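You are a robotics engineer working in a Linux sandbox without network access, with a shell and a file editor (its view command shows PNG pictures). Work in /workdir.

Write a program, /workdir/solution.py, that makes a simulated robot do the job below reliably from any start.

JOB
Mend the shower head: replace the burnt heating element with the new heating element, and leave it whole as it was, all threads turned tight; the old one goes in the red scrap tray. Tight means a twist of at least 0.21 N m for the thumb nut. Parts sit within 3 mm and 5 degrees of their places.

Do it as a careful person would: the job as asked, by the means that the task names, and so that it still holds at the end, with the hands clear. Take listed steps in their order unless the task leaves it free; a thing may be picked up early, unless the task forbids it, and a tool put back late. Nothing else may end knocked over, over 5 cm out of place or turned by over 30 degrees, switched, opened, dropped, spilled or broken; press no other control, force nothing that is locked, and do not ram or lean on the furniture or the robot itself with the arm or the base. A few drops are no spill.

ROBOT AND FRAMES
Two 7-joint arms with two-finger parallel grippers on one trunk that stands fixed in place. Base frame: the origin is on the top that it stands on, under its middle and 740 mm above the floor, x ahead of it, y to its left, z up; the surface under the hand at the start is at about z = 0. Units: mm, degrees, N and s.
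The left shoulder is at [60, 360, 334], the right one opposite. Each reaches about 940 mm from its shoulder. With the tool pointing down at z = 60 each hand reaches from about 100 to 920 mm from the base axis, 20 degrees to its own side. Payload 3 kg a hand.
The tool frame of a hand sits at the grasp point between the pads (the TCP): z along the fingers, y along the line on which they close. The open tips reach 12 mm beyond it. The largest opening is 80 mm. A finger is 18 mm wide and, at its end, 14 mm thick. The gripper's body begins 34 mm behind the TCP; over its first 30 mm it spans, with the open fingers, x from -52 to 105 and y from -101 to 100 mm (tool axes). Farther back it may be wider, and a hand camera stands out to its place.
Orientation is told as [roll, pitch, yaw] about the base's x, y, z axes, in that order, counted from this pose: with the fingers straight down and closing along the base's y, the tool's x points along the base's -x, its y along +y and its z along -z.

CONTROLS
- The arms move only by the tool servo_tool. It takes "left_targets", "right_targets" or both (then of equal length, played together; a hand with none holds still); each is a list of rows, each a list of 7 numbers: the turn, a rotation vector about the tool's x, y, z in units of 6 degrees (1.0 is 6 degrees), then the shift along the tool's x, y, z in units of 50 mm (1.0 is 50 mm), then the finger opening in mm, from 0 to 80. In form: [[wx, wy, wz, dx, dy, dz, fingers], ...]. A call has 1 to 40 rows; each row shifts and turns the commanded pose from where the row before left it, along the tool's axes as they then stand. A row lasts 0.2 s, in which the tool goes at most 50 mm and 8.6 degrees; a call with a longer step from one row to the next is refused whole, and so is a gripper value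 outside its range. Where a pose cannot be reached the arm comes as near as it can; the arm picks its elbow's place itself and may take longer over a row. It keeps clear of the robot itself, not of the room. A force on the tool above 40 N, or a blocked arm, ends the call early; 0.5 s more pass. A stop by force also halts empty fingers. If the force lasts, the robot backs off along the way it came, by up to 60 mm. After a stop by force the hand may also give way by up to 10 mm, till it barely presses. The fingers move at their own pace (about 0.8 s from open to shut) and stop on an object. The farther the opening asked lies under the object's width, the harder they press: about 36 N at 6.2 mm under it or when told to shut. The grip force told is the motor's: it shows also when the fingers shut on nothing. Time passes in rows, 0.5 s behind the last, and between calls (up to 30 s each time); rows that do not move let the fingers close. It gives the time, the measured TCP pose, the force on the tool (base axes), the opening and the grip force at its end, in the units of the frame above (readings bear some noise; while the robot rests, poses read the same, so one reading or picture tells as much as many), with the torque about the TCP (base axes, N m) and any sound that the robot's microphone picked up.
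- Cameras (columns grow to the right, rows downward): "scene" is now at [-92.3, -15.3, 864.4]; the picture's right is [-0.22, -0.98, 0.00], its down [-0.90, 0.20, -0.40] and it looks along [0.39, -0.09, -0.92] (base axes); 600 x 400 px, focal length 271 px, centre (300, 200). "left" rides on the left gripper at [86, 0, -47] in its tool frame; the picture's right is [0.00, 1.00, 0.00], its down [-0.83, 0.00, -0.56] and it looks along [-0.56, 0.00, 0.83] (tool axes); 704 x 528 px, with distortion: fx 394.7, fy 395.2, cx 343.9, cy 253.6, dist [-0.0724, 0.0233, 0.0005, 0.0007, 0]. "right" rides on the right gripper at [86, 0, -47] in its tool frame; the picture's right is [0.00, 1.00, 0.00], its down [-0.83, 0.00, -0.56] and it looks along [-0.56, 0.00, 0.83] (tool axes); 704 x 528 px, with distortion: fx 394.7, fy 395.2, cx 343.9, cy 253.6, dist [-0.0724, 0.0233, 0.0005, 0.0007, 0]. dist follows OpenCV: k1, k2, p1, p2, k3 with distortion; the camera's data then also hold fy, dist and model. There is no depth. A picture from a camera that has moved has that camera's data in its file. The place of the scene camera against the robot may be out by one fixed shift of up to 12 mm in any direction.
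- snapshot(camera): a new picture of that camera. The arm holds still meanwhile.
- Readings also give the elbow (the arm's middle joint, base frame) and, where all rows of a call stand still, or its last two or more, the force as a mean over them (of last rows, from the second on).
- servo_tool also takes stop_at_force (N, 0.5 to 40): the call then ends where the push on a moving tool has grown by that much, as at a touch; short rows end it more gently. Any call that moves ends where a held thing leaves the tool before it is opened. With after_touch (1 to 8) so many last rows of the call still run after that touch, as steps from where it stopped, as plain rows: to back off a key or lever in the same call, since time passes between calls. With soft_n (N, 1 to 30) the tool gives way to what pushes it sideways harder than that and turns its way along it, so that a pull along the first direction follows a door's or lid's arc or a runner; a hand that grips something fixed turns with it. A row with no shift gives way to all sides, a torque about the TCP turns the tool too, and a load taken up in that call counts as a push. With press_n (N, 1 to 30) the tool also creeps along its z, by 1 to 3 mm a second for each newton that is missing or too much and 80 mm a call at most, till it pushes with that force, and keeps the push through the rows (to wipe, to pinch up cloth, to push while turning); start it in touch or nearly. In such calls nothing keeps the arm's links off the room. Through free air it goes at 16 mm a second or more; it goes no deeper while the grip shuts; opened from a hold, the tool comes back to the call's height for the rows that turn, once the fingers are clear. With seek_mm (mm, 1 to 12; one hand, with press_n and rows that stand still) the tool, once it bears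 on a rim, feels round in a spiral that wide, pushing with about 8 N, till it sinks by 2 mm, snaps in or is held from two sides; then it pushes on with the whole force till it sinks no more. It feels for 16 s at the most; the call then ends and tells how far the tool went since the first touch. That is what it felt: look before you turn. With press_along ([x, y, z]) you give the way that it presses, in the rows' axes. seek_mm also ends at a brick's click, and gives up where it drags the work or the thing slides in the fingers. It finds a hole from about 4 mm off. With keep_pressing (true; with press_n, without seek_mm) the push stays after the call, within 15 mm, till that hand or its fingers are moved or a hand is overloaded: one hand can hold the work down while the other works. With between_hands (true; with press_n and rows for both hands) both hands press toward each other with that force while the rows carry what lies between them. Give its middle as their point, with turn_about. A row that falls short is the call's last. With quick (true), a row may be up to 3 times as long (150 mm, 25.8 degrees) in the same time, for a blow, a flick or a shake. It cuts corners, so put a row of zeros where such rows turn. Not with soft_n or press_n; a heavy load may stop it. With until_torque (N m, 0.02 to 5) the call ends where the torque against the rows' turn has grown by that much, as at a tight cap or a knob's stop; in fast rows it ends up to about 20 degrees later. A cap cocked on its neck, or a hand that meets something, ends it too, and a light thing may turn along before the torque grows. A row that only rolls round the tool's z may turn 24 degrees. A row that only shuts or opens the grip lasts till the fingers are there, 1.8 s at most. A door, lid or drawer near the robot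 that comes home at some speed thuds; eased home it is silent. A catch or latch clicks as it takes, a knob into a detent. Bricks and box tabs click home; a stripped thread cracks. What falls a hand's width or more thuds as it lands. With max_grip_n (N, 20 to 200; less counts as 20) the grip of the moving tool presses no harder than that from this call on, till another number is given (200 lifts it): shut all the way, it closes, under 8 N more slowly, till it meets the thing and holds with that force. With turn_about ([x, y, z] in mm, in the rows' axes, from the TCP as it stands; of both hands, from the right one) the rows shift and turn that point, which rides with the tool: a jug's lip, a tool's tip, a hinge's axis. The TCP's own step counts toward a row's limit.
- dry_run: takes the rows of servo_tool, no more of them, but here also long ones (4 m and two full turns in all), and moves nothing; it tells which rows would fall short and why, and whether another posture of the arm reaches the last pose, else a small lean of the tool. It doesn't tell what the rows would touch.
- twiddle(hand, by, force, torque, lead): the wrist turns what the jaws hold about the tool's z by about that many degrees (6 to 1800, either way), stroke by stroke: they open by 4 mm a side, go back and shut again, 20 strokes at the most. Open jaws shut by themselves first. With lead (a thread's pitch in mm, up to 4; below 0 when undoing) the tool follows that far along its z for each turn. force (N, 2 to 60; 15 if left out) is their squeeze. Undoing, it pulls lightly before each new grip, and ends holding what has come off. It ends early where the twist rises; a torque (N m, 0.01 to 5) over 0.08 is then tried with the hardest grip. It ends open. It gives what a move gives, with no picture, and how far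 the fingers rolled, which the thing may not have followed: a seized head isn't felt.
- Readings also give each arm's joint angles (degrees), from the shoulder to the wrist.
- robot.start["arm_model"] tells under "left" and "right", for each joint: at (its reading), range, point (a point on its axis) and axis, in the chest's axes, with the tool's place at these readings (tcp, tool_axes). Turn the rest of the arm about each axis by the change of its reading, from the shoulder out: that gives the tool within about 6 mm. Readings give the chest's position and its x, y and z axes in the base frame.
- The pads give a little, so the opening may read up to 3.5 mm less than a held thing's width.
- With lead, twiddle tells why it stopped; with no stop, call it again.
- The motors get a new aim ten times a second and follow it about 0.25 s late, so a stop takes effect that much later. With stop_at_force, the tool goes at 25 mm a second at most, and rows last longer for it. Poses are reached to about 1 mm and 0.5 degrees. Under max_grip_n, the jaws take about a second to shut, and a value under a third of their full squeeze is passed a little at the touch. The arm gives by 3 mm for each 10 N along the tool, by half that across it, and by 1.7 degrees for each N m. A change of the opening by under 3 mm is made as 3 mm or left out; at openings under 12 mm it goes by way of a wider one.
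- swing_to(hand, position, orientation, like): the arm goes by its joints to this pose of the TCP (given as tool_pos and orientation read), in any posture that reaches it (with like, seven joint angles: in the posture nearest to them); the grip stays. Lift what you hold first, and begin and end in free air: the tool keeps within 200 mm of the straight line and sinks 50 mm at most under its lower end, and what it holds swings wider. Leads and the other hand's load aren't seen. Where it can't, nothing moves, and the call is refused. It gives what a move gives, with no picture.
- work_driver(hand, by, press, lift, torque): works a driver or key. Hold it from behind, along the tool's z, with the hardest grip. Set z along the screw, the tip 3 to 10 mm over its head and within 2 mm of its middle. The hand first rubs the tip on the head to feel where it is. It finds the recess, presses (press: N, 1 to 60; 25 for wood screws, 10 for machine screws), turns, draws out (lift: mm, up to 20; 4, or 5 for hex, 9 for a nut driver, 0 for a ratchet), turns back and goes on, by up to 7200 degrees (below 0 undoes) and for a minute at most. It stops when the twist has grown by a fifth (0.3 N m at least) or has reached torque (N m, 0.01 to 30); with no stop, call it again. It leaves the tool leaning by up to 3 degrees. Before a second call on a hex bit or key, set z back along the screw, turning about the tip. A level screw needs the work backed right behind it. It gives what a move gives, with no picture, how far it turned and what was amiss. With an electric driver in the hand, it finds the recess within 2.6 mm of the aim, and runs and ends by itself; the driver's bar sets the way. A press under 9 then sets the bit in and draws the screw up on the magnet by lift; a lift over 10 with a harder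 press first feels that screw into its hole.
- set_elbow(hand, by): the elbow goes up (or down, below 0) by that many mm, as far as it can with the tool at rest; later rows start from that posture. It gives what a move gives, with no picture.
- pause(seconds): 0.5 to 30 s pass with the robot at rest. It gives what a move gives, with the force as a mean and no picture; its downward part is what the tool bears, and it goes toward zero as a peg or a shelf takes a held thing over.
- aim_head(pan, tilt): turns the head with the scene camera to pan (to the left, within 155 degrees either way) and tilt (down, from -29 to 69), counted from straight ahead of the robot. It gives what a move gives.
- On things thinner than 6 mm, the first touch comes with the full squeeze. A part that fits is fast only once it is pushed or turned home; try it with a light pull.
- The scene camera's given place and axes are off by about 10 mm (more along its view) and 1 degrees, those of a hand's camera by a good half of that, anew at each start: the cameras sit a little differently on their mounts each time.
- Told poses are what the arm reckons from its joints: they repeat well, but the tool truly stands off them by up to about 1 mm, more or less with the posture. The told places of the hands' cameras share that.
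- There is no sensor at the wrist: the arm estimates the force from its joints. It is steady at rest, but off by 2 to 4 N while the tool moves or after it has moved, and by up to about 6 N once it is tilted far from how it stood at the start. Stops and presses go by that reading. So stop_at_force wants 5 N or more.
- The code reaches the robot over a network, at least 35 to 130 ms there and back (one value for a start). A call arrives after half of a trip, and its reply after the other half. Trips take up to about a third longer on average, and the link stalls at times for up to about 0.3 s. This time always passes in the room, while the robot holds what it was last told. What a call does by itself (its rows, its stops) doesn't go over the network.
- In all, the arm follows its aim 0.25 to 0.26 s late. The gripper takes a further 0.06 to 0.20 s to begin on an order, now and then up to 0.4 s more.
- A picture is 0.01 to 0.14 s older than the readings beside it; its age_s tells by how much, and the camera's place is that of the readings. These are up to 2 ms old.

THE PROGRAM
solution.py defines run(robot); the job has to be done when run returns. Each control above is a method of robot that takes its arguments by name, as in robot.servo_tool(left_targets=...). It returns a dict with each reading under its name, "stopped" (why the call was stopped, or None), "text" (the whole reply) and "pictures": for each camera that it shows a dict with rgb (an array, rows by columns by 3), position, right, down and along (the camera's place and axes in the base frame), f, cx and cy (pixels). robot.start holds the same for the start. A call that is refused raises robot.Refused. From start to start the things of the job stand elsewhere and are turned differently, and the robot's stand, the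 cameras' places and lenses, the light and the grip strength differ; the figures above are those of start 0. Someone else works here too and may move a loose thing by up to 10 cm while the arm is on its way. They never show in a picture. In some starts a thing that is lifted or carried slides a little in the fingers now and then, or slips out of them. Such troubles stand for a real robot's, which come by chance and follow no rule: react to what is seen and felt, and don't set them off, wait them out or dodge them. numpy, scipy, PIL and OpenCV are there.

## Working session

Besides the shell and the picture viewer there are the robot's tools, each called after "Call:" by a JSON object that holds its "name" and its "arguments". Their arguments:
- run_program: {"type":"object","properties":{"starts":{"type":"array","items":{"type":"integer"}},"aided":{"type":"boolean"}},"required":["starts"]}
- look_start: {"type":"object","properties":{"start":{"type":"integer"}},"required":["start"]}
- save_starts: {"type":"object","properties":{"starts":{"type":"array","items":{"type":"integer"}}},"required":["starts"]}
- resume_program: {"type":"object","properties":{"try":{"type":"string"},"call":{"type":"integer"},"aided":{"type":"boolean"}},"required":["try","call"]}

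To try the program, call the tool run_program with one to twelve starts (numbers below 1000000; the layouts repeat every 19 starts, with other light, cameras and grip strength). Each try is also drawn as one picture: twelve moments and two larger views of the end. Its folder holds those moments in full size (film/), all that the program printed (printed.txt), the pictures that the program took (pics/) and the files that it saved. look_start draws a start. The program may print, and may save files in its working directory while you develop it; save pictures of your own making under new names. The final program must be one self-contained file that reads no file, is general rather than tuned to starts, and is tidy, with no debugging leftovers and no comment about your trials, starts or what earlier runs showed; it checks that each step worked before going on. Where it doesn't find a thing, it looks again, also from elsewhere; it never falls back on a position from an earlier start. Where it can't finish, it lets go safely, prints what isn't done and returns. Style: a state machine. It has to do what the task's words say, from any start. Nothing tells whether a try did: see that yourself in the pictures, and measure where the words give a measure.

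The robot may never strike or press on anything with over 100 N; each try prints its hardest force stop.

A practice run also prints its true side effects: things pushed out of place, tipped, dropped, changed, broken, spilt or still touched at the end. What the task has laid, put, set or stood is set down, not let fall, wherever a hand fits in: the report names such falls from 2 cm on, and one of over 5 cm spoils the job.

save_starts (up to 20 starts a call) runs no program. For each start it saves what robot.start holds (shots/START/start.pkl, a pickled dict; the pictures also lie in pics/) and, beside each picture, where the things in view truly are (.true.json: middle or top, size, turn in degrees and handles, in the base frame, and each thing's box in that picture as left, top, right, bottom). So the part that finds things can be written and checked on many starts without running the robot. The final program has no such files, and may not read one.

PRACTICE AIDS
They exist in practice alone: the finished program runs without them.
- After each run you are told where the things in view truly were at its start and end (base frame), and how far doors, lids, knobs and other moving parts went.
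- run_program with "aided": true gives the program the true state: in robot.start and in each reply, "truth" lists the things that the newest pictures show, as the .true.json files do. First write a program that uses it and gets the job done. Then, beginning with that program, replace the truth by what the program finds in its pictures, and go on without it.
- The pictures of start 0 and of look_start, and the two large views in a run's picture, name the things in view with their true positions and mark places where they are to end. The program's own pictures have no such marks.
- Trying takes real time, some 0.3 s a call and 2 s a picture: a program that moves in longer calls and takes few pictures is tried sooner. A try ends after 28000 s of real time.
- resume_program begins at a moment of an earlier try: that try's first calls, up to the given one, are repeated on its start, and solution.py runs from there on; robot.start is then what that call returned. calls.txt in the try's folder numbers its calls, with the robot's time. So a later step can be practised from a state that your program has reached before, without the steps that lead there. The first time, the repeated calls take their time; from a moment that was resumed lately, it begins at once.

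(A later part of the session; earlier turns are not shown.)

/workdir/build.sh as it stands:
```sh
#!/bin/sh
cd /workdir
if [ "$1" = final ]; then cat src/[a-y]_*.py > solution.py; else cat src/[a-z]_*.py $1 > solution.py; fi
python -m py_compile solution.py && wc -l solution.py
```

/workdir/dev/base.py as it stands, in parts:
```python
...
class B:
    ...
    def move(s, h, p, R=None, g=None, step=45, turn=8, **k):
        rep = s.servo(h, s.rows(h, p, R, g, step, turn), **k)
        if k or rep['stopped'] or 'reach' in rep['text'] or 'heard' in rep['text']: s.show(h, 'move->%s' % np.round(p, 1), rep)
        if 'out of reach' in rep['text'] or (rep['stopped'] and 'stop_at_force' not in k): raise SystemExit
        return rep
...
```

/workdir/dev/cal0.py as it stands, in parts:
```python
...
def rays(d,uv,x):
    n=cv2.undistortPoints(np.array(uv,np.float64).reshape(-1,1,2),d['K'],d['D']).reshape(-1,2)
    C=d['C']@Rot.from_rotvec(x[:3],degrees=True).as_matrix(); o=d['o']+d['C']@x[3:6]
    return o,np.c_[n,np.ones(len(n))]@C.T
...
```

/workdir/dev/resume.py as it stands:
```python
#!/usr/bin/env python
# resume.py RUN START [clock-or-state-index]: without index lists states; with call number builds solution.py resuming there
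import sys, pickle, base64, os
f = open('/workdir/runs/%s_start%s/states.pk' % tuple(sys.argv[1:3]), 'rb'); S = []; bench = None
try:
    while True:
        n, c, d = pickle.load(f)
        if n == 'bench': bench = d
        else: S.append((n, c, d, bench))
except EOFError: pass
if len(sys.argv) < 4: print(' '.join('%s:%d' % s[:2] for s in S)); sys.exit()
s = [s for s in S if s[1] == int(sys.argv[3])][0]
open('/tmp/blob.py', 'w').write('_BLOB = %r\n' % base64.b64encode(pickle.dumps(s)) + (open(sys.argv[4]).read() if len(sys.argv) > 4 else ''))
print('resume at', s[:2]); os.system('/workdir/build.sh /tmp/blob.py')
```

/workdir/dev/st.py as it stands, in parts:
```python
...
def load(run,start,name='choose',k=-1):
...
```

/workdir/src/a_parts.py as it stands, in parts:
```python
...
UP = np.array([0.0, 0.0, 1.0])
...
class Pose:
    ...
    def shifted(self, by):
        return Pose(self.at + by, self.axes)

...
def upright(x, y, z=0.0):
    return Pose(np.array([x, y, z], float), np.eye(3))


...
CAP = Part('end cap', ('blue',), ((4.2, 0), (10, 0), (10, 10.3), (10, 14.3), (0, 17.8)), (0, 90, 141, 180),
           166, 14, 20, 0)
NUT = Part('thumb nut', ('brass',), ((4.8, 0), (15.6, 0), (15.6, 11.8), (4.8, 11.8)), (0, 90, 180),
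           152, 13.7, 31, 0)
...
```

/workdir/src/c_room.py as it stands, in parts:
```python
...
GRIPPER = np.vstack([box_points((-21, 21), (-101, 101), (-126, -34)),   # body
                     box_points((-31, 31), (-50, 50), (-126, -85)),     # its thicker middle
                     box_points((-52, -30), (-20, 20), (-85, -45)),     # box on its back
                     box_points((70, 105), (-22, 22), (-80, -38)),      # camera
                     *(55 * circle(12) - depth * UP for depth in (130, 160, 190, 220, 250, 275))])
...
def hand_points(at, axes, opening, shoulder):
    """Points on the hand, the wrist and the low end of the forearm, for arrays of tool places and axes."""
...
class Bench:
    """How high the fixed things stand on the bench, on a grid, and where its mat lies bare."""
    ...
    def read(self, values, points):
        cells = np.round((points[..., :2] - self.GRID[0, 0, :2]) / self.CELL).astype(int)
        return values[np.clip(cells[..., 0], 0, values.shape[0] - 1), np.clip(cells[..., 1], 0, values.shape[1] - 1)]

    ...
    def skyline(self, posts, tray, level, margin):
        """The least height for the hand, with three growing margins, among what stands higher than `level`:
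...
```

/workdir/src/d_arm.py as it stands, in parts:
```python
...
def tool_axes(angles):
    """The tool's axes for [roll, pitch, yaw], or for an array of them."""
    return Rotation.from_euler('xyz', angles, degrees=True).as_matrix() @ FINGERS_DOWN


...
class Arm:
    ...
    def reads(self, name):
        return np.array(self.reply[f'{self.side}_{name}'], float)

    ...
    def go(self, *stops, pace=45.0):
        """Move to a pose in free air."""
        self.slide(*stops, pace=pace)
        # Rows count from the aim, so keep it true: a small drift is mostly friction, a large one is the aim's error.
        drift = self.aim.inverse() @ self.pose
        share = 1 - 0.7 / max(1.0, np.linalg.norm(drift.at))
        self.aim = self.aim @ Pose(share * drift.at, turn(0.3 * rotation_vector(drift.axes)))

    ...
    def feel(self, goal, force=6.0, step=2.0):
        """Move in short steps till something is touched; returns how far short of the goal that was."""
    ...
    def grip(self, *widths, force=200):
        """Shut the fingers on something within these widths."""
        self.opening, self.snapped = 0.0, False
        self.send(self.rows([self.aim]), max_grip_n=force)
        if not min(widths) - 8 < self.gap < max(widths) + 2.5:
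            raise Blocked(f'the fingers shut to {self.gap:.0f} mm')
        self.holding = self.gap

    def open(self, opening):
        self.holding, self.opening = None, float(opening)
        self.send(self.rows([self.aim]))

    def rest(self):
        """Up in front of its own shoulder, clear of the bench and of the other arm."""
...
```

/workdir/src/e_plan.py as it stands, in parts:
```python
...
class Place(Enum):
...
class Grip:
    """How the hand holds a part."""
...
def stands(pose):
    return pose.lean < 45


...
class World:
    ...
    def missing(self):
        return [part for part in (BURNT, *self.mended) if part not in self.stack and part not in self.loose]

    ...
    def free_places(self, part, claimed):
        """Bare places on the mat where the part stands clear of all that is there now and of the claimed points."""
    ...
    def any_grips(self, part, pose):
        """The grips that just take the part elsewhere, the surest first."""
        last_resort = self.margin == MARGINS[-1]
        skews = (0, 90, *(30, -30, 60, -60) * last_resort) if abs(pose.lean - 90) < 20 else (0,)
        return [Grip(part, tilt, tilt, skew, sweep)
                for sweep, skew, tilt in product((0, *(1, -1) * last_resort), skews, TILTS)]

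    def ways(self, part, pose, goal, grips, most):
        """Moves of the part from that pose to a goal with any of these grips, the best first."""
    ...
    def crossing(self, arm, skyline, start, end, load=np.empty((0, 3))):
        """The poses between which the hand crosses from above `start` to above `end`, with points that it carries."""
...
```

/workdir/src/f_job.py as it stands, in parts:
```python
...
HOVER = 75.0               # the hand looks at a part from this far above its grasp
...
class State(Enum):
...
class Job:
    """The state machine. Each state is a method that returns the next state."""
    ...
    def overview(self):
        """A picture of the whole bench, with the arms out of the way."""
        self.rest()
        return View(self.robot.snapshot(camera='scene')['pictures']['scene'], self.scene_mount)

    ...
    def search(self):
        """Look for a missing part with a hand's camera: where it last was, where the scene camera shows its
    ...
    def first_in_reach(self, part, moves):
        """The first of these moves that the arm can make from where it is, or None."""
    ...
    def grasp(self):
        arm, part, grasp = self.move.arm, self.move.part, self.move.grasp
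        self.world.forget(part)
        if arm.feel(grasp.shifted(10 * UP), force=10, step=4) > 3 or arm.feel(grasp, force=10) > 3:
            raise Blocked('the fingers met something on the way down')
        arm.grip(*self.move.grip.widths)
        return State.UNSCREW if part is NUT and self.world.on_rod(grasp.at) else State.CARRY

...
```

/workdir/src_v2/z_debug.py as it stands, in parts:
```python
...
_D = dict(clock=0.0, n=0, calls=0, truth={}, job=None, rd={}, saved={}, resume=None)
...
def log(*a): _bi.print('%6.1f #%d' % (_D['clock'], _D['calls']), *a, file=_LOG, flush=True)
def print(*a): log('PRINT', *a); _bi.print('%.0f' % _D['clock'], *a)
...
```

```bash
cd /workdir; grep -E "PROBE|PRINT|max_grip|best|leant|LET_GO" runs/075_start98/log.txt | sed -E "s/\{'max_grip_n': 200\}//; s/ F \[[^]]*\] Tz [-0-9.]*//; s/np.float64//g; s/ \| \[.*\] lean [0-9]* [0-9.]* TRUE/ TRUE/" | grep -v LET_GO | cut -c1-150
```

```text
   0.0 #238 PROBE end cap lean 0 0 0 0 1 None
   0.0 #239 PROBE thumb nut lean 0 -15 -15 0 -1 (((31.0),), array([290. , 300. ,  14.5]))
 419.2 #241    best thumb nut [292.3 221.3   5.9] lean 0 0.83 TRUE [292.0, 221.0, 6.0] foot 0.0 tilt 0
 426.9 #244     r 1  p [307.2, 231.8, 14.0] o [0.0, -14.9, 123.4] gap 29.0 
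 428.9 #245 PRINT thumb nut: it slipped out of the fingers
 441.7 #256    best thumb nut [311.  232.3   5.9] lean 0 1.25 TRUE [309.0, 232.0, 6.0] foot 0.0 tilt 0
 441.7 #256    best thumb nut [311.  232.3   5.9] lean 0 1.25 TRUE [309.0, 232.0, 6.0] foot 0.0 tilt 0
 445.6 #262 PROBE new heating element lean 0 18 18 0 1 (((35.0),), array([ 230., -120.,   36.]))
 450.2 #264    best ting element [384.9 308.1  21. ] lean 0 0.99 TRUE [384.0, 307.0, 21.0] foot 0.0 tilt 0
 457.9 #267     l 1  p [392.2, 323.6, 35.5] o [0.0, 17.9, -28.9] gap 35.0 
 482.9 #276    best ting element [ 230.3 -118.8   21. ] lean 0 1.01 TRUE [229.0, -119.0, 21.0] foot 0.0 tilt 0
 490.6 #293 PROBE heating chamber with its seal ring lean 0 0 0 0 -1 (((47.0),), array([350., 320.,  37.]))
 498.7 #295    best ts seal ring [191.7 240.5  28. ] lean 0 0.83 TRUE [191.0, 241.0, 24.0] foot 0.0 tilt 0
 506.6 #298     r 1  p [201.7, 245.2, 38.0] o [0.0, -0.1, 107.6] gap 46.3 
 520.6 #306    best ts seal ring [350.1 320.8  28. ] lean 0 0.85 TRUE [350.0, 321.0, 24.0] foot 0.0 tilt 0
 529.4 #319 PROBE filter screen lean 0 0 0 0 1 (((24.0),), array([210. , 240. ,  19.3]))
 534.8 #321    best ilter screen [349.3 -99.6   8. ] lean 0 0.98 TRUE [349.0, -100.0, 8.0] foot 0.0 tilt 0
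 542.3 #324     r 1  p [329.2, -90.5, 19.5] o [-0.1, 0.1, 66.7] gap 24.0 
 563.4 #332    best ilter screen [211.2 237.5   8. ] lean 0 0.97 TRUE [211.0, 239.0, 8.0] foot 0.0 tilt 0
 571.4 #402 PROBE spray head lean 0 0 0 0 -1 (((28.0),), array([410. , 500. ,  64.2]))
 584.7 #404    best spray head [ 111.8 -160.1   32. ] lean 0 1.02 TRUE [110.0, -160.0, 32.0] foot 0.0 tilt 0
 592.5 #407     l 1  p [91.5, -157.1, 63.1] o [-0.1, -0.2, -99.5] gap 29.3 
 625.1 #416    best spray head [412.2 500.7  32. ] lean 0 1.03 TRUE [410.0, 499.0, 32.0] foot 0.0 tilt 0
 630.7 #437 PROBE end cap lean 0 -25 50 0 0 (((20.0),), array([ 310. , -400. ,   15.2]))
 639.9 #439    best end cap [130.7 178.7   8.9] lean 0 1.07 TRUE [130.0, 180.0, 9.0] foot 0.0 tilt 0
 644.0 #440     r 17 {'stop_at_force': 10} p [130.4, 179.9, 46.5] o [0.1, -25.2, 82.5] gap 37.2 the right wrist leant on something, up to 33 N / stopp
 644.0 #440 PRINT end cap: the arm touches something
 657.5 #452    best end cap [130.8 180.9   8.9] lean 0 1.10 TRUE [130.0, 180.0, 9.0] foot 0.0 tilt 0
 657.5 #452    best end cap [130.8 180.9   8.9] lean 0 1.10 TRUE [130.0, 180.0, 9.0] foot 0.0 tilt 0
 663.0 #455 PROBE skip standing end cap
 663.0 #480 PROBE end cap lean 0 -25 50 0 0 (((20.0),), array([ 310. , -400. ,   15.2]))
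 673.5 #482    best end cap [131.7 179.5   8.9] lean 0 1.03 TRUE [130.0, 180.0, 9.0] foot 0.0 tilt 0
 681.0 #485     r 1  p [131.8, 178.5, 15.3] o [0.1, -24.9, 167.5] gap 18.7 
 708.1 #494    best end cap [ 309.4 -396.8   10. ] lean 90 1.04 TRUE [308.0, -398.0, 10.0] foot -4.0 tilt 88
 714.8 #506 PROBE end cap lean 90 18 18 -60 0 None
 714.8 #508 PROBE end cap lean 90 0 0 60 1 None
 714.8 #528 PROBE end cap lean 90 0 0 0 -1 None
 714.8 #543 PROBE end cap lean 90 32 32 -30 -1 None
 714.8 #547 PROBE end cap lean 90 0 0 90 1 (((17.800000000000004),), array([130. , 160. ,  12.6]))
 729.8 #549    best end cap [ 309.2 -396.2   10. ] lean 90 0.87 TRUE [308.0, -398.0, 10.0] foot -4.0 tilt 88
 737.5 #552     r 1  p [325.1, -416.2, 12.8] o [0.0, -0.2, -140.5] gap 17.5 
 763.8 #561    best end cap [132.  161.1  10. ] lean 90 1.02 TRUE [131.0, 160.0, 10.0] foot -4.0 tilt 86
 776.7 #568 PROBE new heating element lean 0 -25 50 0 0 (((35.0),), array([330. , -80. ,  26.2]))
 783.4 #570    best ting element [ 230.9 -118.8   21. ] lean 0 0.90 TRUE [229.0, -119.0, 21.0] foot 0.0 tilt 0
 790.8 #573     l 1  p [231.3, -118.8, 36.4] o [-0.1, -25.3, 49.4] gap 33.4 
 794.0 #575 PRINT new heating element: it slipped out of the fingers
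 807.6 #586    best ting element [ 193.1 -122.1   17.5] lean 90 1.14 TRUE [192.0, -122.0, 16.0] foot -7.0 tilt 90
 807.6 #586    best ting element [ 193.1 -122.1   17.5] lean 90 1.14 TRUE [192.0, -122.0, 16.0] foot -7.0 tilt 90
 813.4 #590 PROBE new heating element lean 90 0 0 30 0 (((51.31088913245535), 35, 42), array([ 350. , -120. ,   22.5]))
 820.4 #592    best ting element [ 192.6 -121.2   17.5] lean 90 0.82 TRUE [192.0, -122.0, 16.0] foot -7.0 tilt 90
 828.4 #595     l 1  p [191.9, -120.9, 22.5] o [0.0, 0.2, -150.6] gap 31.7 
 843.9 #603    best ting element [ 351.7 -120.4   17.5] lean 90 0.86 TRUE [350.0, -120.0, 16.0] foot -7.0 tilt 90
 852.5 #609 PROBE new heating element lean 90 18 18 -60 0 None
 852.5 #610 PROBE new heating element lean 90 0 0 60 1 (((53.87306695894643), 35, 42), array([ 170. , -140. ,   22.5]))
 859.3 #612    best ting element [ 350.7 -119.8   17.5] lean 90 0.87 TRUE [350.0, -120.0, 16.0] foot -7.0 tilt 90
 867.1 #615     l 1  p [354.1, -125.1, 22.6] o [0.0, 0.0, -148.8] gap 51.1 
 884.0 #623    best ting element [ 171.6 -140.8   17.5] lean 90 0.90 TRUE [169.0, -141.0, 16.0] foot -7.0 tilt 90
 892.3 #630 PROBE new heating element lean 90 0 0 0 -1 (((35.0),), array([ 350. , -120. ,   22.5]))
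 898.7 #632    best ting element [ 170.5 -141.1   17.5] lean 90 0.83 TRUE [169.0, -141.0, 16.0] foot -7.0 tilt 90
 906.4 #635     l 1  p [160.1, -130.1, 22.1] o [0.0, 0.0, -138.1] gap 31.7 
 922.0 #643    best ting element [ 351.1 -121.2   17.5] lean 90 0.86 TRUE [349.0, -121.0, 16.0] foot -7.0 tilt 90
 930.3 #649 PROBE new heating element lean 90 0 0 90 1 None
 930.3 #669 PROBE thumb nut lean 0 -25 50 0 0 None
 930.3 #669 PROBE skip standing thumb nut
 930.3 #689 PROBE thumb nut lean 0 -25 50 0 0 None
 930.3 #689 PROBE skip standing thumb nut
 930.3 #709 PROBE thumb nut lean 0 -25 50 0 0 None
 930.3 #709 PROBE skip standing thumb nut
```

```bash
cd /workdir; dev/lg 075 98 419 430 190; dev/lg 075 98 639 648 260; dev/lg 075 98 783 795 190; ls runs/075_start98/film
```

```text
 419.2 #240 r 28 p [307.3,231.4,88.5] o [0.0,-15.0,123.3] F [2.0,0.9,1.4] Tz 0.21 gap 79.9 
 419.2 #241 best thumb nut [292.3 221.3 5.9] lean 0 0.83 | [300.6 216. 15.6] lean 90 0.55 TRUE [292.0,221.0,6.0] foot 0.0 tilt 0
 419.2 #241 GRASP thumb nut
 423.7 #242 r 17 {'saf': 10} p [307.3,231.9,24.3] o [0.0,-15.0,123.4] F [0.8,0.6,1.8] Tz 0.24 gap 79.9 
 425.5 #243 r 6 {'saf': 10} p [307.4,231.9,14.1] o [0.0,-15.0,123.3] F [-1.5,2.4,1.1] Tz 0.15 gap 79.9 
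 426.9 #244 r 1 {'max_grip_n': 200} p [307.2,231.8,14.0] o [0.0,-14.9,123.4] F [-1.2,2.5,1.1] Tz 0.15 gap 29.0 
 426.9 #244 CARRY thumb nut
 428.9 #245 r 6 p [307.4,231.7,25.4] o [0.0,-15.0,123.3] F [1.2,0.0,0.9] Tz 0.09 gap 0.0 stopped in row 6 (right hand): the held thing left the tool; 
 428.9 #245 PRINT thumb nut: it slipped out of the fingers
 428.9 #245 BACK_OFF thumb nut
 639.9 #438 r 28 p [129.8,179.1,90.5] o [0.2,-25.2,82.5] F [2.8,-0.9,-1.3] Tz 0.21 gap 37.2 
 639.9 #439 best end cap [130.7 178.7 8.9] lean 0 1.07 | [129.4 173.7 10.5] lean 141 0.90 TRUE [130.0,180.0,9.0] foot 0.0 tilt 0
 639.9 #439 GRASP end cap
 644.0 #440 r 17 {'saf': 10} p [130.4,179.9,46.5] o [0.1,-25.2,82.5] F [2.7,1.3,-0.7] Tz 0.18 gap 37.2 the right wrist leant on something,up to 33 N / stopped in row 14 (right hand): the arm was blocked; 
 644.0 #440 PRINT end cap: the arm touches something
 644.0 #440 BACK_OFF end cap
 644.8 #441 r 1 p [130.4,179.9,46.8] o [0.1,-25.2,82.4] F [2.9,1.2,-0.8] Tz 0.18 gap 37.2 
 644.8 #441 LOOK_ROUND end cap
 646.8 #443 r 6 p [130.7,179.3,225.6] o [0.2,-25.3,82.4] F [2.0,-0.3,-1.6] Tz 0.02 gap 37.2 
 783.4 #569 l 24 p [230.2,-117.2,109.5] o [0.0,-25.4,49.3] F [2.5,-0.9,0.5] Tz 0.36 gap 52.1 
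 783.4 #570 best ting element [ 230.9 -118.8 21. ] lean 0 0.90 | [ 235.8 -112.8 17.5] lean 90 0.67 TRUE [229.0,-119.0,21.0] foot 0.0 tilt 0
 783.4 #570 GRASP element
 787.8 #571 l 16 {'saf': 10} p [231.6,-118.8,46.3] o [-0.1,-25.3,49.3] F [2.0,-1.6,-0.3] Tz 0.3 gap 52.1 
 789.5 #572 l 6 {'saf': 10} p [231.6,-118.9,37.0] o [-0.1,-25.3,49.4] F [1.3,-1.4,0.2] Tz 0.44 gap 52.1 
 790.8 #573 l 1 {'max_grip_n': 200} p [231.3,-118.8,36.4] o [-0.1,-25.3,49.4] F [1.6,-2.3,0.3] Tz 0.32 gap 33.4 
 790.8 #573 CARRY element
 792.6 #574 l 6 p [231.0,-118.5,48.6] o [-0.1,-25.2,49.4] F [1.9,-1.9,0.1] Tz 0.33 gap 33.4 
 794.0 #575 l 7 p [231.8,-118.4,113.4] o [-0.2,-24.7,49.4] F [1.6,-0.6,1.4] Tz 0.28 gap 0.0 stopped in row 5 (left hand): the held thing left the tool; 
 794.0 #575 PRINT element: it slipped out of the fingers
 794.0 #575 BACK_OFF element
00_0s.png
01_61s.png
02_104s.png
03_166s.png
04_234s.png
05_373s.png
06_463s.png
07_605s.png
08_653s.png
09_777s.png
10_846s.png
11_939s.png
```

```bash
cd /workdir; cat > /tmp/i.py <<'E'
exec(open('/workdir/dev/st.py').read())
import re
job=load('075',98,'choose',0); A=job.arms
def near(arm,p,o,gap):
    P=hand_points(np.array([p]),tool_axes([o]),gap,arm.shoulder)[0]
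    out=[]
    for s,top in ((A[0].shoulder,400),(A[1].shoulder,400),(np.zeros(3),900)):
        d=np.hypot(*(P-s)[:,:2].T)+1e3*(P[:,2]>top); i=d.argmin(); out.append((round(d[i]),round(P[i,2]),i))
    return out
print(A[0].shoulder,len(GRIPPER),near(A[1],[130.4,179.9,46.5],[0.1,-25.2,82.5],37))
R=[]
for d in sorted(glob.glob('/workdir/runs/0[5-7]*_start*')):
    if not os.path.exists(d+'/log.txt'): continue
    for l in open(d+'/log.txt'):
        m=re.search(r' ([lr]) \d+ .*?p (\[.*?\]) o (\[.*?\]).* gap (\S+)',l)
        if m and ('max_grip' in l or 'leant' in l):
            k=m[1]=='r'; n=near(A[k],eval(m[2]),eval(m[3]),float(m[4]))
            R.append((n[1-k],n[k],n[2],'leant' in l,os.path.basename(d),l[:12],m[2],m[3]))
print(len(R))
for j,name in enumerate(('other','own','mast')):
    print(name)
    for r in sorted(R,key=lambda r:r[j][0])[:9]: print('  ',r[j],*r[3:])
print('leant'); [print('  ',*r) for r in R if r[3]]
E
python /tmp/i.py | sed 's/np.int64//g'
```

```text
Traceback (most recent call last):
  File "/tmp/i.py", line 3, in <module>
    job=load('075',98,'choose',0); A=job.arms
  File "<string>", line 13, in load
IndexError: list index out of range
```

```bash
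cd /workdir; sed -i "s/load('075',98,'choose',0)/load('073',98,'choose',0)/" /tmp/i.py; python /tmp/i.py | sed 's/np.int64//g'
```

```text
[ 60.1 359.9 334.1] 640 [(159, 109, (503)), (221, 256, (832)), (13, 157, (735))]
2315
other
   (39, 220, (721)) False 059_start44  422.9 #225  [249.1, -212.0, 37.6] [-0.1, 46.8, -87.1]
   (51, 222, (721)) False 073_start101  420.0 #231  [250.0, -212.2, 36.4] [-0.2, 46.8, -82.5]
   (52, 220, (721)) False 068_start82  431.7 #231  [249.9, -209.8, 35.1] [0.0, 47.0, -81.9]
   (65, 204, (718)) False 068_start81  424.2 #219  [301.6, 185.6, 37.1] [0.0, 46.8, 106.3]
   (65, 203, (718)) False 073_start100  421.7 #223  [301.7, 183.3, 36.6] [-0.2, 46.9, 106.5]
   (67, 202, (718)) False 059_start43  432.8 #245  [303.6, 183.5, 35.9] [-0.2, 47.1, 105.7]
   (73, 223, (722)) False 051_start8  984.5 #527  [208.6, -178.7, 17.5] [0.1, 32.2, -79.6]
   (76, 234, (719)) False 068_start77  420.6 #231  [209.5, 199.0, 36.6] [0.0, 46.9, 60.0]
   (77, 234, (719)) False 061_start58  419.5 #233  [210.2, 199.2, 37.2] [0.0, 47.1, 60.0]
own
   (52, 294, (827)) False 075_start98  737.5 #552  [325.1, -416.2, 12.8] [0.0, -0.2, -140.5]
   (55, 294, (825)) False 058_start15  780.9 #417  [205.5, 123.7, 14.1] [0.0, -0.2, -58.4]
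   (59, 399, (840)) False 061_start49  324.0 #274  [219.4, 138.3, 153.2] [-0.1, -0.1, 66.2]
   (59, 399, (840)) False 061_start68  334.8 #200  [219.7, 138.8, 152.8] [0.1, 0.1, -54.3]
   (59, 398, (840)) False 073_start106  298.2 #271  [220.0, 138.8, 152.5] [0.1, 0.2, 51.0]
   (61, 316, (827)) False 058_start9  978.6 #614  [204.0, 238.1, 20.4] [-0.3, 31.8, 15.1]
   (62, 293, (830)) False 059_start46  671.2 #354  [276.1, -170.4, 12.7] [0.2, -0.1, 86.0]
   (71, 293, (826)) False 058_start9 1401.5 #846  [293.0, 175.2, 13.7] [0.2, 0.0, -58.8]
   (73, 310, (831)) False 057_start14  114.5 #67   [209.5, -181.1, 15.4] [0.2, -24.9, -65.2]
mast
   (1, 289, (791)) False 061_start54  597.4 #290  [89.8, -159.5, 63.5] [0.1, 0.0, -86.9]
   (1, 290, (791)) False 067_start54  694.2 #351  [89.4, -160.7, 64.4] [0.0, 0.0, -86.7]
   (2, 288, (791)) False 070_start92  618.1 #335  [89.2, -161.5, 63.3] [0.1, 0.0, -102.0]
   (2, 222, (621)) False 073_start106   78.9 #64   [85.3, 155.6, 35.8] [-0.1, 32.2, -128.1]
   (3, 183, (718)) False 056_start8  254.7 #140  [150.5, -180.6, 15.0] [-0.1, -25.0, -100.3]
   (3, 255, (632)) False 068_start87   77.9 #57   [83.3, 155.9, 35.9] [0.0, 32.0, -133.1]
   (3, 288, (791)) False 075_start98  592.5 #407  [91.5, -157.1, 63.1] [-0.1, -0.2, -99.5]
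   (4, 222, (621)) False 061_start49   81.8 #60   [85.4, 156.8, 35.1] [0.2, 32.0, -127.8]
   (4, 289, (791)) False 061_start49  642.8 #426  [91.0, -164.2, 64.0] [0.2, -0.1, -71.7]
leant
   (221, 200, (636)) (379, 255, (831)) (220, 255, (828)) True 056_start14  309.5 #165  [454.4, 196.6, 33.8] [-0.6, 47.3, -173.9]
   (221, 196, (636)) (383, 252, (831)) (223, 252, (828)) True 056_start14  311.5 #166  [456.9, 200.7, 31.2] [-1.0, 47.7, -174.0]
   (240, 203, (636)) (373, 257, (830)) (229, 257, (828)) True 056_start14  345.0 #187  [453.4, 197.0, 36.5] [-0.5, 47.4, -166.1]
   (240, 200, (636)) (375, 255, (830)) (231, 255, (828)) True 056_start14  346.5 #188  [455.8, 199.0, 35.3] [-0.8, 47.7, -166.5]
   (240, 201, (636)) (375, 256, (830)) (230, 256, (828)) True 056_start14  347.4 #189  [454.8, 199.2, 35.5] [-0.9, 47.7, -166.5]
   (164, 66, (7)) (284, 244, (825)) (65, 244, (828)) True 057_start14  317.2 #166  [233.1, -213.5, 27.0] [0.2, -25.1, -93.3]
   (162, 66, (7)) (285, 243, (825)) (64, 243, (828)) True 057_start14  318.6 #167  [231.9, -215.4, 26.6] [0.3, -25.4, -93.5]
   (162, 66, (7)) (285, 243, (825)) (64, 243, (828)) True 057_start14  319.4 #168  [231.9, -215.4, 26.6] [0.3, -25.4, -93.5]
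   (162, 264, (7)) (288, 389, (840)) (76, 379, (719)) True 057_start14  321.6 #170  [232.3, -215.3, 225.0] [0.3, -25.3, -93.4]
   (149, 74, (7)) (276, 245, (825)) (68, 245, (828)) True 057_start14  352.4 #185  [234.5, -214.3, 35.1] [0.2, -25.1, -83.4]
   (149, 75, (7)) (277, 245, (825)) (68, 245, (828)) True 057_start14  353.2 #186  [234.5, -214.4, 35.2] [0.2, -25.1, -83.5]
   (150, 264, (7)) (283, 385, (840)) (66, 369, (719)) True 057_start14  355.4 #188  [234.3, -213.3, 224.2] [0.1, -25.1, -83.4]
   (363, 206, (723)) (256, 285, (826)) (209, 206, (720)) True 058_start15  982.2 #521  [271.3, 138.4, 19.8] [0.1, 49.7, -46.1]
   (364, 218, (723)) (255, 297, (826)) (209, 218, (720)) True 058_start15  984.3 #523  [271.1, 139.0, 32.3] [0.1, 49.7, -46.1]
   (345, 205, (723)) (243, 281, (826)) (179, 53, (31)) True 058_start15  991.0 #527  [230.1, 120.1, 15.1] [0.0, 49.9, -39.6]
   (345, 217, (723)) (242, 293, (826)) (179, 65, (31)) True 058_start15  993.1 #529  [230.0, 120.5, 27.2] [0.0, 49.9, -39.7]
   (159, 109, (503)) (221, 256, (832)) (13, 157, (735)) True 075_start98  644.0 #440  [130.4, 179.9, 46.5] [0.1, -25.2, 82.5]
```

```bash
cd /workdir; grep -n "CHOOSE\|  move " runs/073_start103/log.txt | cut -c1-150 | tail -5
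cat > dev/p_grips2.py <<'E'

L_ = (-25,50,0,0)
_STEPS = [(NUT,-15,-15,0,-1),(NUT,0,0,0,1),(NUT,-25,-25,0,1),(NUT,32,32,0,-1),(CAP,0,0,0,1),(CAP,-25,-25,0,-1),(CAP,47,47,0,1),
          (CAP,*L_),(CAP,0,0,30,0),(CAP,*L_),(CAP,18,18,-60,0),(CAP,*L_),(CAP,0,0,60,1),(CAP,*L_),(CAP,0,0,0,-1),(CAP,*L_),(CAP,32,32,-30,-1),(CAP,*L_),(CAP,-15,-15,-60,0),
          (NUT,*L_),(NUT,0,0,30,0),(NUT,*L_),(NUT,0,0,-60,0),(NUT,*L_),(NUT,0,0,90,1),(NUT,*L_),(NUT,0,0,0,1)]
def _probe(self):
    _D['job'] = self; self.move = None; self.rest(); w = self.world; self.efforts.clear(); self.troubles.clear()
    if w.missing(): return State.SEARCH
    while _STEPS:
        part, a, b, skew, sweep = _STEPS.pop(0)
        if part not in w.loose: continue
        pose = w.loose[part]
        if a != b and not stands(pose): continue
        if skew and stands(pose): log('PROBE skip standing', part.name); continue
        w.margin = 6.0
        w.parking_places = lambda part: [np.array([f for f in w.free_places(part, np.empty((0,3))) if 330 < f[0] < 400 and 100 < f[1] < 280])]
        self.move = self.first_in_reach(part, w.ways(part, pose, Place.BENCH, [Grip(part, a, b, skew, sweep)], 10))
        del w.parking_places
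        log('PROBE', part.name, 'lean %.0f' % pose.lean, a, b, skew, sweep, self.move and np.array(self.move.grip.widths))
        if self.move: return State.APPROACH
    return State.END
Job.choose = _probe
E
```

```text
418: 633.2 #307 CHOOSE 
419: 633.2 #308   move thumb nut ROD left [ 271.9 -241.3   13.7] [ 0. 10.] -> [271.  -60.  165.7] [0. 0.] cost 337 cpu 0.1
594: 849.9 #474 CHOOSE 
595: 849.9 #475   move end cap ROD right [330.2 118.5  14. ] [  0. -10.] -> [271. -60. 180.] [0. 0.] cost 263 cpu 0.1
624: 886.9 #495 CHOOSE 
```

```bash
cd /workdir; python dev/resume.py 073 103 307 dev/p_grips2.py; cat > dev/pg <<'E'
#!/bin/sh
grep -E "PROBE|PRINT|max_grip|best|leant" /workdir/runs/$1_start$2/log.txt | sed -E "s/.*max_grip.* gap ([0-9.]*).*/      gap \1/; s/np.float64//g; s/.*best .* TRUE/      TRUE/; s/ foot \S+//" | awk '/PROBE/{printf "\n"} {gsub(/  +/," "); printf "%s |", $0}' | cut -c1-260; echo
E
chmod +x dev/pg
```

```text
1777 solution.py
resume at ('choose', 307)
```

Call:
{"name": "resume_program", "arguments": {"try": "runs/073_start103", "call": 307, "aided": true}}

```text
start 103: the program ran to its end; ended at 749 s after 60 calls; force stops 0; side effects: none; picture: runs/076_start103/film.png
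truly, at the start (base frame, mm): heating element middle [428.0, 202.0, 21.0], turned 119.0 degrees; spray head middle [270.0, -60.0, 120.0], turned -90.0 degrees; thumb nut middle [270.0, -60.0, 158.0], turned -90.0 degrees; end cap middle [270.0, -60.0, 175.0], turned -90.0 degrees; scrap top [320.0, -360.0, 4.0], turned -90.0 degrees; shower leaflet middle [573.0, -92.0, 133.0], turned -91.0 degrees; washer tin middle [640.0, 400.0, 159.0], turned -90.0 degrees
truly, at the end (base frame, mm): spray head middle [270.0, -60.0, 120.0], turned -97.0 degrees; thumb nut middle [370.0, 201.0, 6.0], turned -142.0 degrees; end cap middle [329.0, 120.0, 9.0], turned -98.0 degrees; burnt heating element middle [314.0, -356.0, 25.0], turned -149.0 degrees; scrap top [320.0, -360.0, 4.0], turned -90.0 degrees
698 thumb nut: the fingers shut to 0 mm
748 n()
                                                   ~~~~~~~^^
  File "solution.py", line 1275, in run
    state = getattr(self, state.name.lower())()
  File "solution.py", line 1772, in _probe
    self.move = self.first_in_reach(part, w.ways(part, pose, Place.BENCH, [Grip(part, a, b, skew, sweep)], 10))
                ~~~~~~~~~~~~~~~~~~~^^^^^^^^^^^^^^^^^^^^^^^^^^^^^^^^^^^^^^^^^^^^^^^^^^^^^^^^^^^^^^^^^^^^^^^^^^^^
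  File "solution.py", line 1415, in first_in_reach
    for move in moves:
                ^^^^^
  File "solution.py", line 1157, in ways
    releases = self.releases(arm, grip, there, feet, grip.held(grasps[0][1], pose))
  File "solution.py", line 1132, in releases
    return self.stances(arm, grip, skyline, feet + height * UP, grip.last)
                                            ~~~~~^~~~~~~~~~~~~
ValueError: operands could not be broadcast together with shapes (0,) (3,)
```

```bash
cd /workdir; dev/pg 076 103
```

```text
 0.0 #308 PROBE thumb nut lean 0 -15 -15 0 -1 [31.] | TRUE [271.0, -241.0, 6.0] tilt 0 | gap 30.9 | TRUE [373.0, 177.0, 6.0] tilt 0 |
 684.1 #328 PROBE thumb nut lean 0 0 0 0 1 [31.] | TRUE [373.0, 177.0, 6.0] tilt 0 | gap 0.0 | 697.9 #333 PRINT thumb nut: the fingers shut to 0 mm | TRUE [422.0, 133.0, 6.0] tilt 0 | TRUE [422.0, 133.0, 6.0] tilt 0 |
 713.9 #348 PROBE thumb nut lean 0 -25 -25 0 1 [31.] | TRUE [422.0, 133.0, 6.0] tilt 0 | gap 29.1 | TRUE [370.0, 201.0, 6.0] tilt 0 | 748.5 #367 PRINT n() |
```

```bash
cd /workdir; dev/lg 076 103 688 699 170; sed -i 's/if 330 < f\[0\] < 400 and 100 < f\[1\] < 280\])\]/if 290 < f[0] < 400 and 60 < f[1] < 280]).reshape(-1,3), w.free_places(part, np.empty((0,3)))]/' dev/p_grips2.py; python dev/resume.py 073 103 307 dev/p_grips2.py
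```

```text
 690.5 #329 r 27 p [355.0,186.1,87.7] o [-0.2,0.2,59.9] F [0.3,-2.0,-0.4] Tz -0.08 gap 80.0 
 690.5 #330 best thumb nut [374.6 175.8 5.9] lean 0 1.01 | [370.1 169.1 15.6] lean 90 0.72 TRUE [373.0,177.0,6.0] foot 0.0 tilt 0
 690.5 #330 GRASP thumb nut
 694.7 #331 r 17 {'saf': 10} p [357.8,184.7,23.7] o [-0.2,0.2,59.9] F [0.6,-1.8,-1.6] Tz -0.08 gap 80.0 
 696.5 #332 r 6 {'saf': 10} p [357.5,184.4,13.0] o [-0.2,0.2,59.9] F [0.1,-2.2,-1.2] Tz -0.08 gap 80.0 
 697.9 #333 r 1 {'max_grip_n': 200} p [357.7,184.3,12.9] o [-0.2,0.2,59.9] F [0.2,-2.2,-1.3] Tz -0.09 gap 0.0 
 697.9 #333 PRINT thumb nut: the fingers shut to 0 mm
 697.9 #333 BACK_OFF thumb nut
1777 solution.py
resume at ('choose', 307)
```

Call:
{"name": "resume_program", "arguments": {"try": "runs/073_start103", "call": 307, "aided": true}}

```text
start 103: the program ran to its end; ended at 1164 s after 296 calls; force stops 0; side effects: none; picture: runs/077_start103/film.png
truly, at the start (base frame, mm): heating element middle [428.0, 202.0, 21.0], turned 119.0 degrees; spray head middle [270.0, -60.0, 120.0], turned -90.0 degrees; thumb nut middle [270.0, -60.0, 158.0], turned -90.0 degrees; end cap middle [270.0, -60.0, 175.0], turned -90.0 degrees; scrap top [320.0, -360.0, 4.0], turned -90.0 degrees; shower leaflet middle [573.0, -92.0, 133.0], turned -91.0 degrees; washer tin middle [640.0, 400.0, 159.0], turned -90.0 degrees
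truly, at the end (base frame, mm): spray head middle [270.0, -60.0, 120.0], turned -97.0 degrees; thumb nut middle [309.0, 140.0, 15.0], turned 48.0 degrees; end cap middle [394.0, 103.0, 10.0], turned 24.0 degrees; burnt heating element middle [314.0, -356.0, 25.0], turned -149.0 degrees; scrap top [320.0, -360.0, 4.0], turned -90.0 degrees
699 thumb nut: the fingers shut to 0 mm
```

```bash
cd /workdir; dev/pg 077 103
```

```text
 0.0 #308 PROBE thumb nut lean 0 -15 -15 0 -1 [31.] | TRUE [271.0, -241.0, 6.0] tilt 0 | gap 30.4 | TRUE [371.0, 176.0, 6.0] tilt 0 |
 685.5 #328 PROBE thumb nut lean 0 0 0 0 1 [31.] | TRUE [371.0, 176.0, 6.0] tilt 0 | gap 0.0 | 699.3 #333 PRINT thumb nut: the fingers shut to 0 mm | TRUE [420.0, 131.0, 6.0] tilt 0 | TRUE [420.0, 131.0, 6.0] tilt 0 |
 715.0 #348 PROBE thumb nut lean 0 -25 -25 0 1 [31.] | TRUE [420.0, 131.0, 6.0] tilt 0 | gap 29.0 | TRUE [371.0, 201.0, 6.0] tilt 0 |
 749.2 #368 PROBE thumb nut lean 0 32 32 0 -1 [31.] | TRUE [371.0, 201.0, 6.0] tilt 0 | gap 29.0 | TRUE [308.0, 261.0, 6.0] tilt 0 |
 783.2 #388 PROBE end cap lean 0 0 0 0 1 [20.] | TRUE [329.0, 120.0, 9.0] tilt 0 | gap 18.7 | TRUE [389.0, 161.0, 9.0] tilt 0 |
 817.7 #408 PROBE end cap lean 0 -25 -25 0 -1 [20.] | TRUE [389.0, 161.0, 9.0] tilt 0 | gap 18.7 | TRUE [330.0, 80.0, 9.0] tilt 0 |
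 855.9 #428 PROBE end cap lean 0 47 47 0 1 [20.] | TRUE [330.0, 80.0, 9.0] tilt 0 | gap 18.7 | TRUE [391.0, 119.0, 9.0] tilt 0 |
 893.2 #448 PROBE end cap lean 0 -25 50 0 0 [20.] | TRUE [391.0, 119.0, 9.0] tilt 0 | gap 19.1 | TRUE [302.0, 97.0, 10.0] tilt 88 |
 931.5 #468 PROBE end cap lean 90 0 0 30 0 [26.2 20. 17.8] | TRUE [302.0, 97.0, 10.0] tilt 88 | gap 22.2 | TRUE [370.0, 120.0, 10.0] tilt 88 |
 964.0 #488 PROBE end cap lean 90 18 18 -60 0 [25.4 20. 17.8] | TRUE [370.0, 120.0, 10.0] tilt 88 | gap 21.5 | TRUE [310.0, 159.0, 10.0] tilt 88 |
1000.5 #508 PROBE end cap lean 90 0 0 60 1 [25.4 20. 17.8] | TRUE [310.0, 159.0, 10.0] tilt 88 | gap 17.4 | TRUE [394.0, 103.0, 10.0] tilt 90 |
1035.1 #527 PROBE end cap lean 90 0 0 0 -1 None |
1035.1 #527 PROBE end cap lean 90 32 32 -30 -1 None |
1035.1 #527 PROBE end cap lean 90 -15 -15 -60 0 None |
1035.1 #528 PROBE thumb nut lean 0 -25 50 0 0 [31.] | TRUE [308.0, 261.0, 6.0] tilt 0 | gap 29.0 | TRUE [308.0, 136.0, 15.0] tilt 90 |
1070.0 #548 PROBE thumb nut lean 90 0 0 30 0 [32.7 31. 11.8] | TRUE [308.0, 136.0, 15.0] tilt 90 |
1083.2 #556 PROBE thumb nut lean 90 0 0 -60 0 [25.7 31. 11.8] | TRUE [308.0, 136.0, 15.0] tilt 90 | gap 12.0 | TRUE [370.0, 201.0, 15.0] tilt 90 |
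1116.6 #576 PROBE thumb nut lean 90 0 0 90 1 [11.8] | TRUE [370.0, 201.0, 15.0] tilt 90 | gap 11.9 | TRUE [309.0, 140.0, 15.0] tilt 90 |
1149.8 #596 PROBE thumb nut lean 90 0 0 0 1 [31.] | TRUE [309.0, 140.0, 15.0] tilt 90 |
```

```bash
cd /workdir; cat > dev/p_pipe.py <<'E'

def _probe(self):
    _D['job'] = self; self.move = None; w = self.world
    w.bench = Bench(self.overview(), w.head, [(w.tray.at, 70), (w.loose[CAP].at, 10)], [a.shoulder for a in self.arms])
    cap = w.loose[CAP]; w.loose[NUT] = cap; w.margin = 0.0
    for d in ((60,62),(60,-62),(88,44),(88,-44),(125,50),(125,-50),(155,35),(155,-35),(172,0),(25,76),(25,-76),(-82,0),(-55,62),(-55,-62),(0,84),(100,-60),(140,70)):
        self.rest(); pose = upright(*(w.head[:2] + d)); w.loose[CAP] = pose
        m = self.first_in_reach(CAP, w.ways(CAP, pose, Place.BENCH, w.any_grips(CAP, pose), 3))
        if not m: log('PROBE', d, None); continue
        arm = m.arm; arm.opening = m.grip.opening; hover = m.grasp.shifted(HOVER * UP)
        try:
            arm.go(*w.crossing(arm, w.skyline(CAP), arm.aim, hover), hover)
            a = arm.feel(m.grasp.shifted(10 * UP), force=10, step=4); b = a > 3 or arm.feel(m.grasp, force=10)
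            log('PROBE', d, arm.side, m.grip.first, m.grip.sweep, 'yaw %.0f' % arm.reads('orientation')[2], 'short %.1f %.1f' % (a, b), arm.reads('wrist_force'), arm.pose.at - m.grasp.at)
        except Blocked as e: log('PROBE', d, arm.side, m.grip.first, m.grip.sweep, 'BLOCKED', e, arm.pose.at - m.grasp.at)
    self.rest()
    return State.END
Job.choose = _probe
E
python dev/resume.py 073 103 474 dev/p_pipe.py
```

```text
1773 solution.py
resume at ('choose', 474)
```

Call:
{"name": "resume_program", "arguments": {"try": "runs/073_start103", "call": 474, "aided": true}}

```text
start 103: the program ran to its end; ended at 1097 s after 142 calls; force stops 0; side effects: none; picture: runs/078_start103/film.png
truly, at the start (base frame, mm): heating element middle [428.0, 202.0, 21.0], turned 119.0 degrees; spray head middle [270.0, -60.0, 120.0], turned -90.0 degrees; thumb nut middle [270.0, -60.0, 158.0], turned -90.0 degrees; end cap middle [270.0, -60.0, 175.0], turned -90.0 degrees; scrap top [320.0, -360.0, 4.0], turned -90.0 degrees; shower leaflet middle [573.0, -92.0, 133.0], turned -91.0 degrees; washer tin middle [640.0, 400.0, 159.0], turned -90.0 degrees
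truly, at the end (base frame, mm): spray head middle [270.0, -60.0, 120.0], turned -97.0 degrees; thumb nut middle [270.0, -60.0, 158.0], turned -15.0 degrees; end cap middle [329.0, 120.0, 9.0], turned -98.0 degrees; burnt heating element middle [314.0, -356.0, 25.0], turned -149.0 degrees; scrap top [320.0, -360.0, 4.0], turned -90.0 degrees
```

```bash
cd /workdir; grep -E "PROBE|leant" runs/078_start103/log.txt | cut -c1-200
```

```text
 861.8 #479 PROBE (60, 62) left -15.0 1 yaw -103 short 0.0 0.0 [0.4 0.  2. ] [ 0.1 -0.3  1.3]
 880.3 #488 PROBE (60, -62) left 32.0 1 yaw -86 short 0.0 0.0 [ 0.2 -2.1  1. ] [-0.   0.2  1.6]
 887.4 #502 PROBE (88, 44) None
 887.4 #502 PROBE (88, -44) None
 901.1 #506 PROBE (125, 50) right 18.0 1 yaw 76 short 0.0 0.0 [ 2.1 -2.2 -1. ] [-1.2 -0.5  0. ]
 919.4 #515 PROBE (125, -50) right -15.0 1 yaw 117 short 0.0 1.7 [-0.3 -1.3 -0.1] [0.6 0.3 1.7]
 938.2 #524 PROBE (155, 35) right 18.0 1 yaw 27 short 0.0 0.0 [ 3.  -1.3  0.1] [0.7 0.  0.7]
 956.2 #533 PROBE (155, -35) right 18.0 1 yaw 1 short 0.0 0.0 [ 2.5 -3.  -0.3] [-0.2  0.   0.7]
 974.2 #542 PROBE (172, 0) left 0.0 1 yaw -13 short 0.0 0.0 [ 0.4 -0.9  0.6] [-1.3 -0.3  0.4]
 980.7 #547 PROBE (25, 76) None
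 992.8 #551 PROBE (25, -76) right -25.0 1 yaw 134 short 0.0 0.0 [ 0.7 -3.2 -0.4] [-0.9  0.2 -0.3]
1012.0 #564 PROBE (-82, 0) right -25.0 1 yaw 22 short 0.0 0.0 [ 0.9 -1.6  1.7] [0.2 0.2 0.1]
1030.2 #573 PROBE (-55, 62) left -15.0 1 yaw -17 short 0.0 0.0 [-0.5 -0.6  1.9] [-0.4  0.2 -0.3]
1037.0 #589 PROBE (-55, -62) None
1051.1 #593 PROBE (0, 84) right -15.0 1 yaw -59 short 0.0 0.0 [ 2.1 -1.3 -0.2] [0.6 0.7 0.3]
1071.6 #602 PROBE (100, -60) left 18.0 0 yaw -77 short 0.0 0.0 [-0.7 -1.   1. ] [ 0.3 -0.8  0.3]
1091.0 #611 PROBE (140, 70) right 18.0 0 yaw 31 short 0.0 0.0 [ 2.7 -3.3 -1.4] [0.2 0.3 0.5]
```

```bash
cd /workdir; ./build.sh; awk 'length>120{print FILENAME": "FNR}' src/[a-y]*.py
```

```text
1754 solution.py
```

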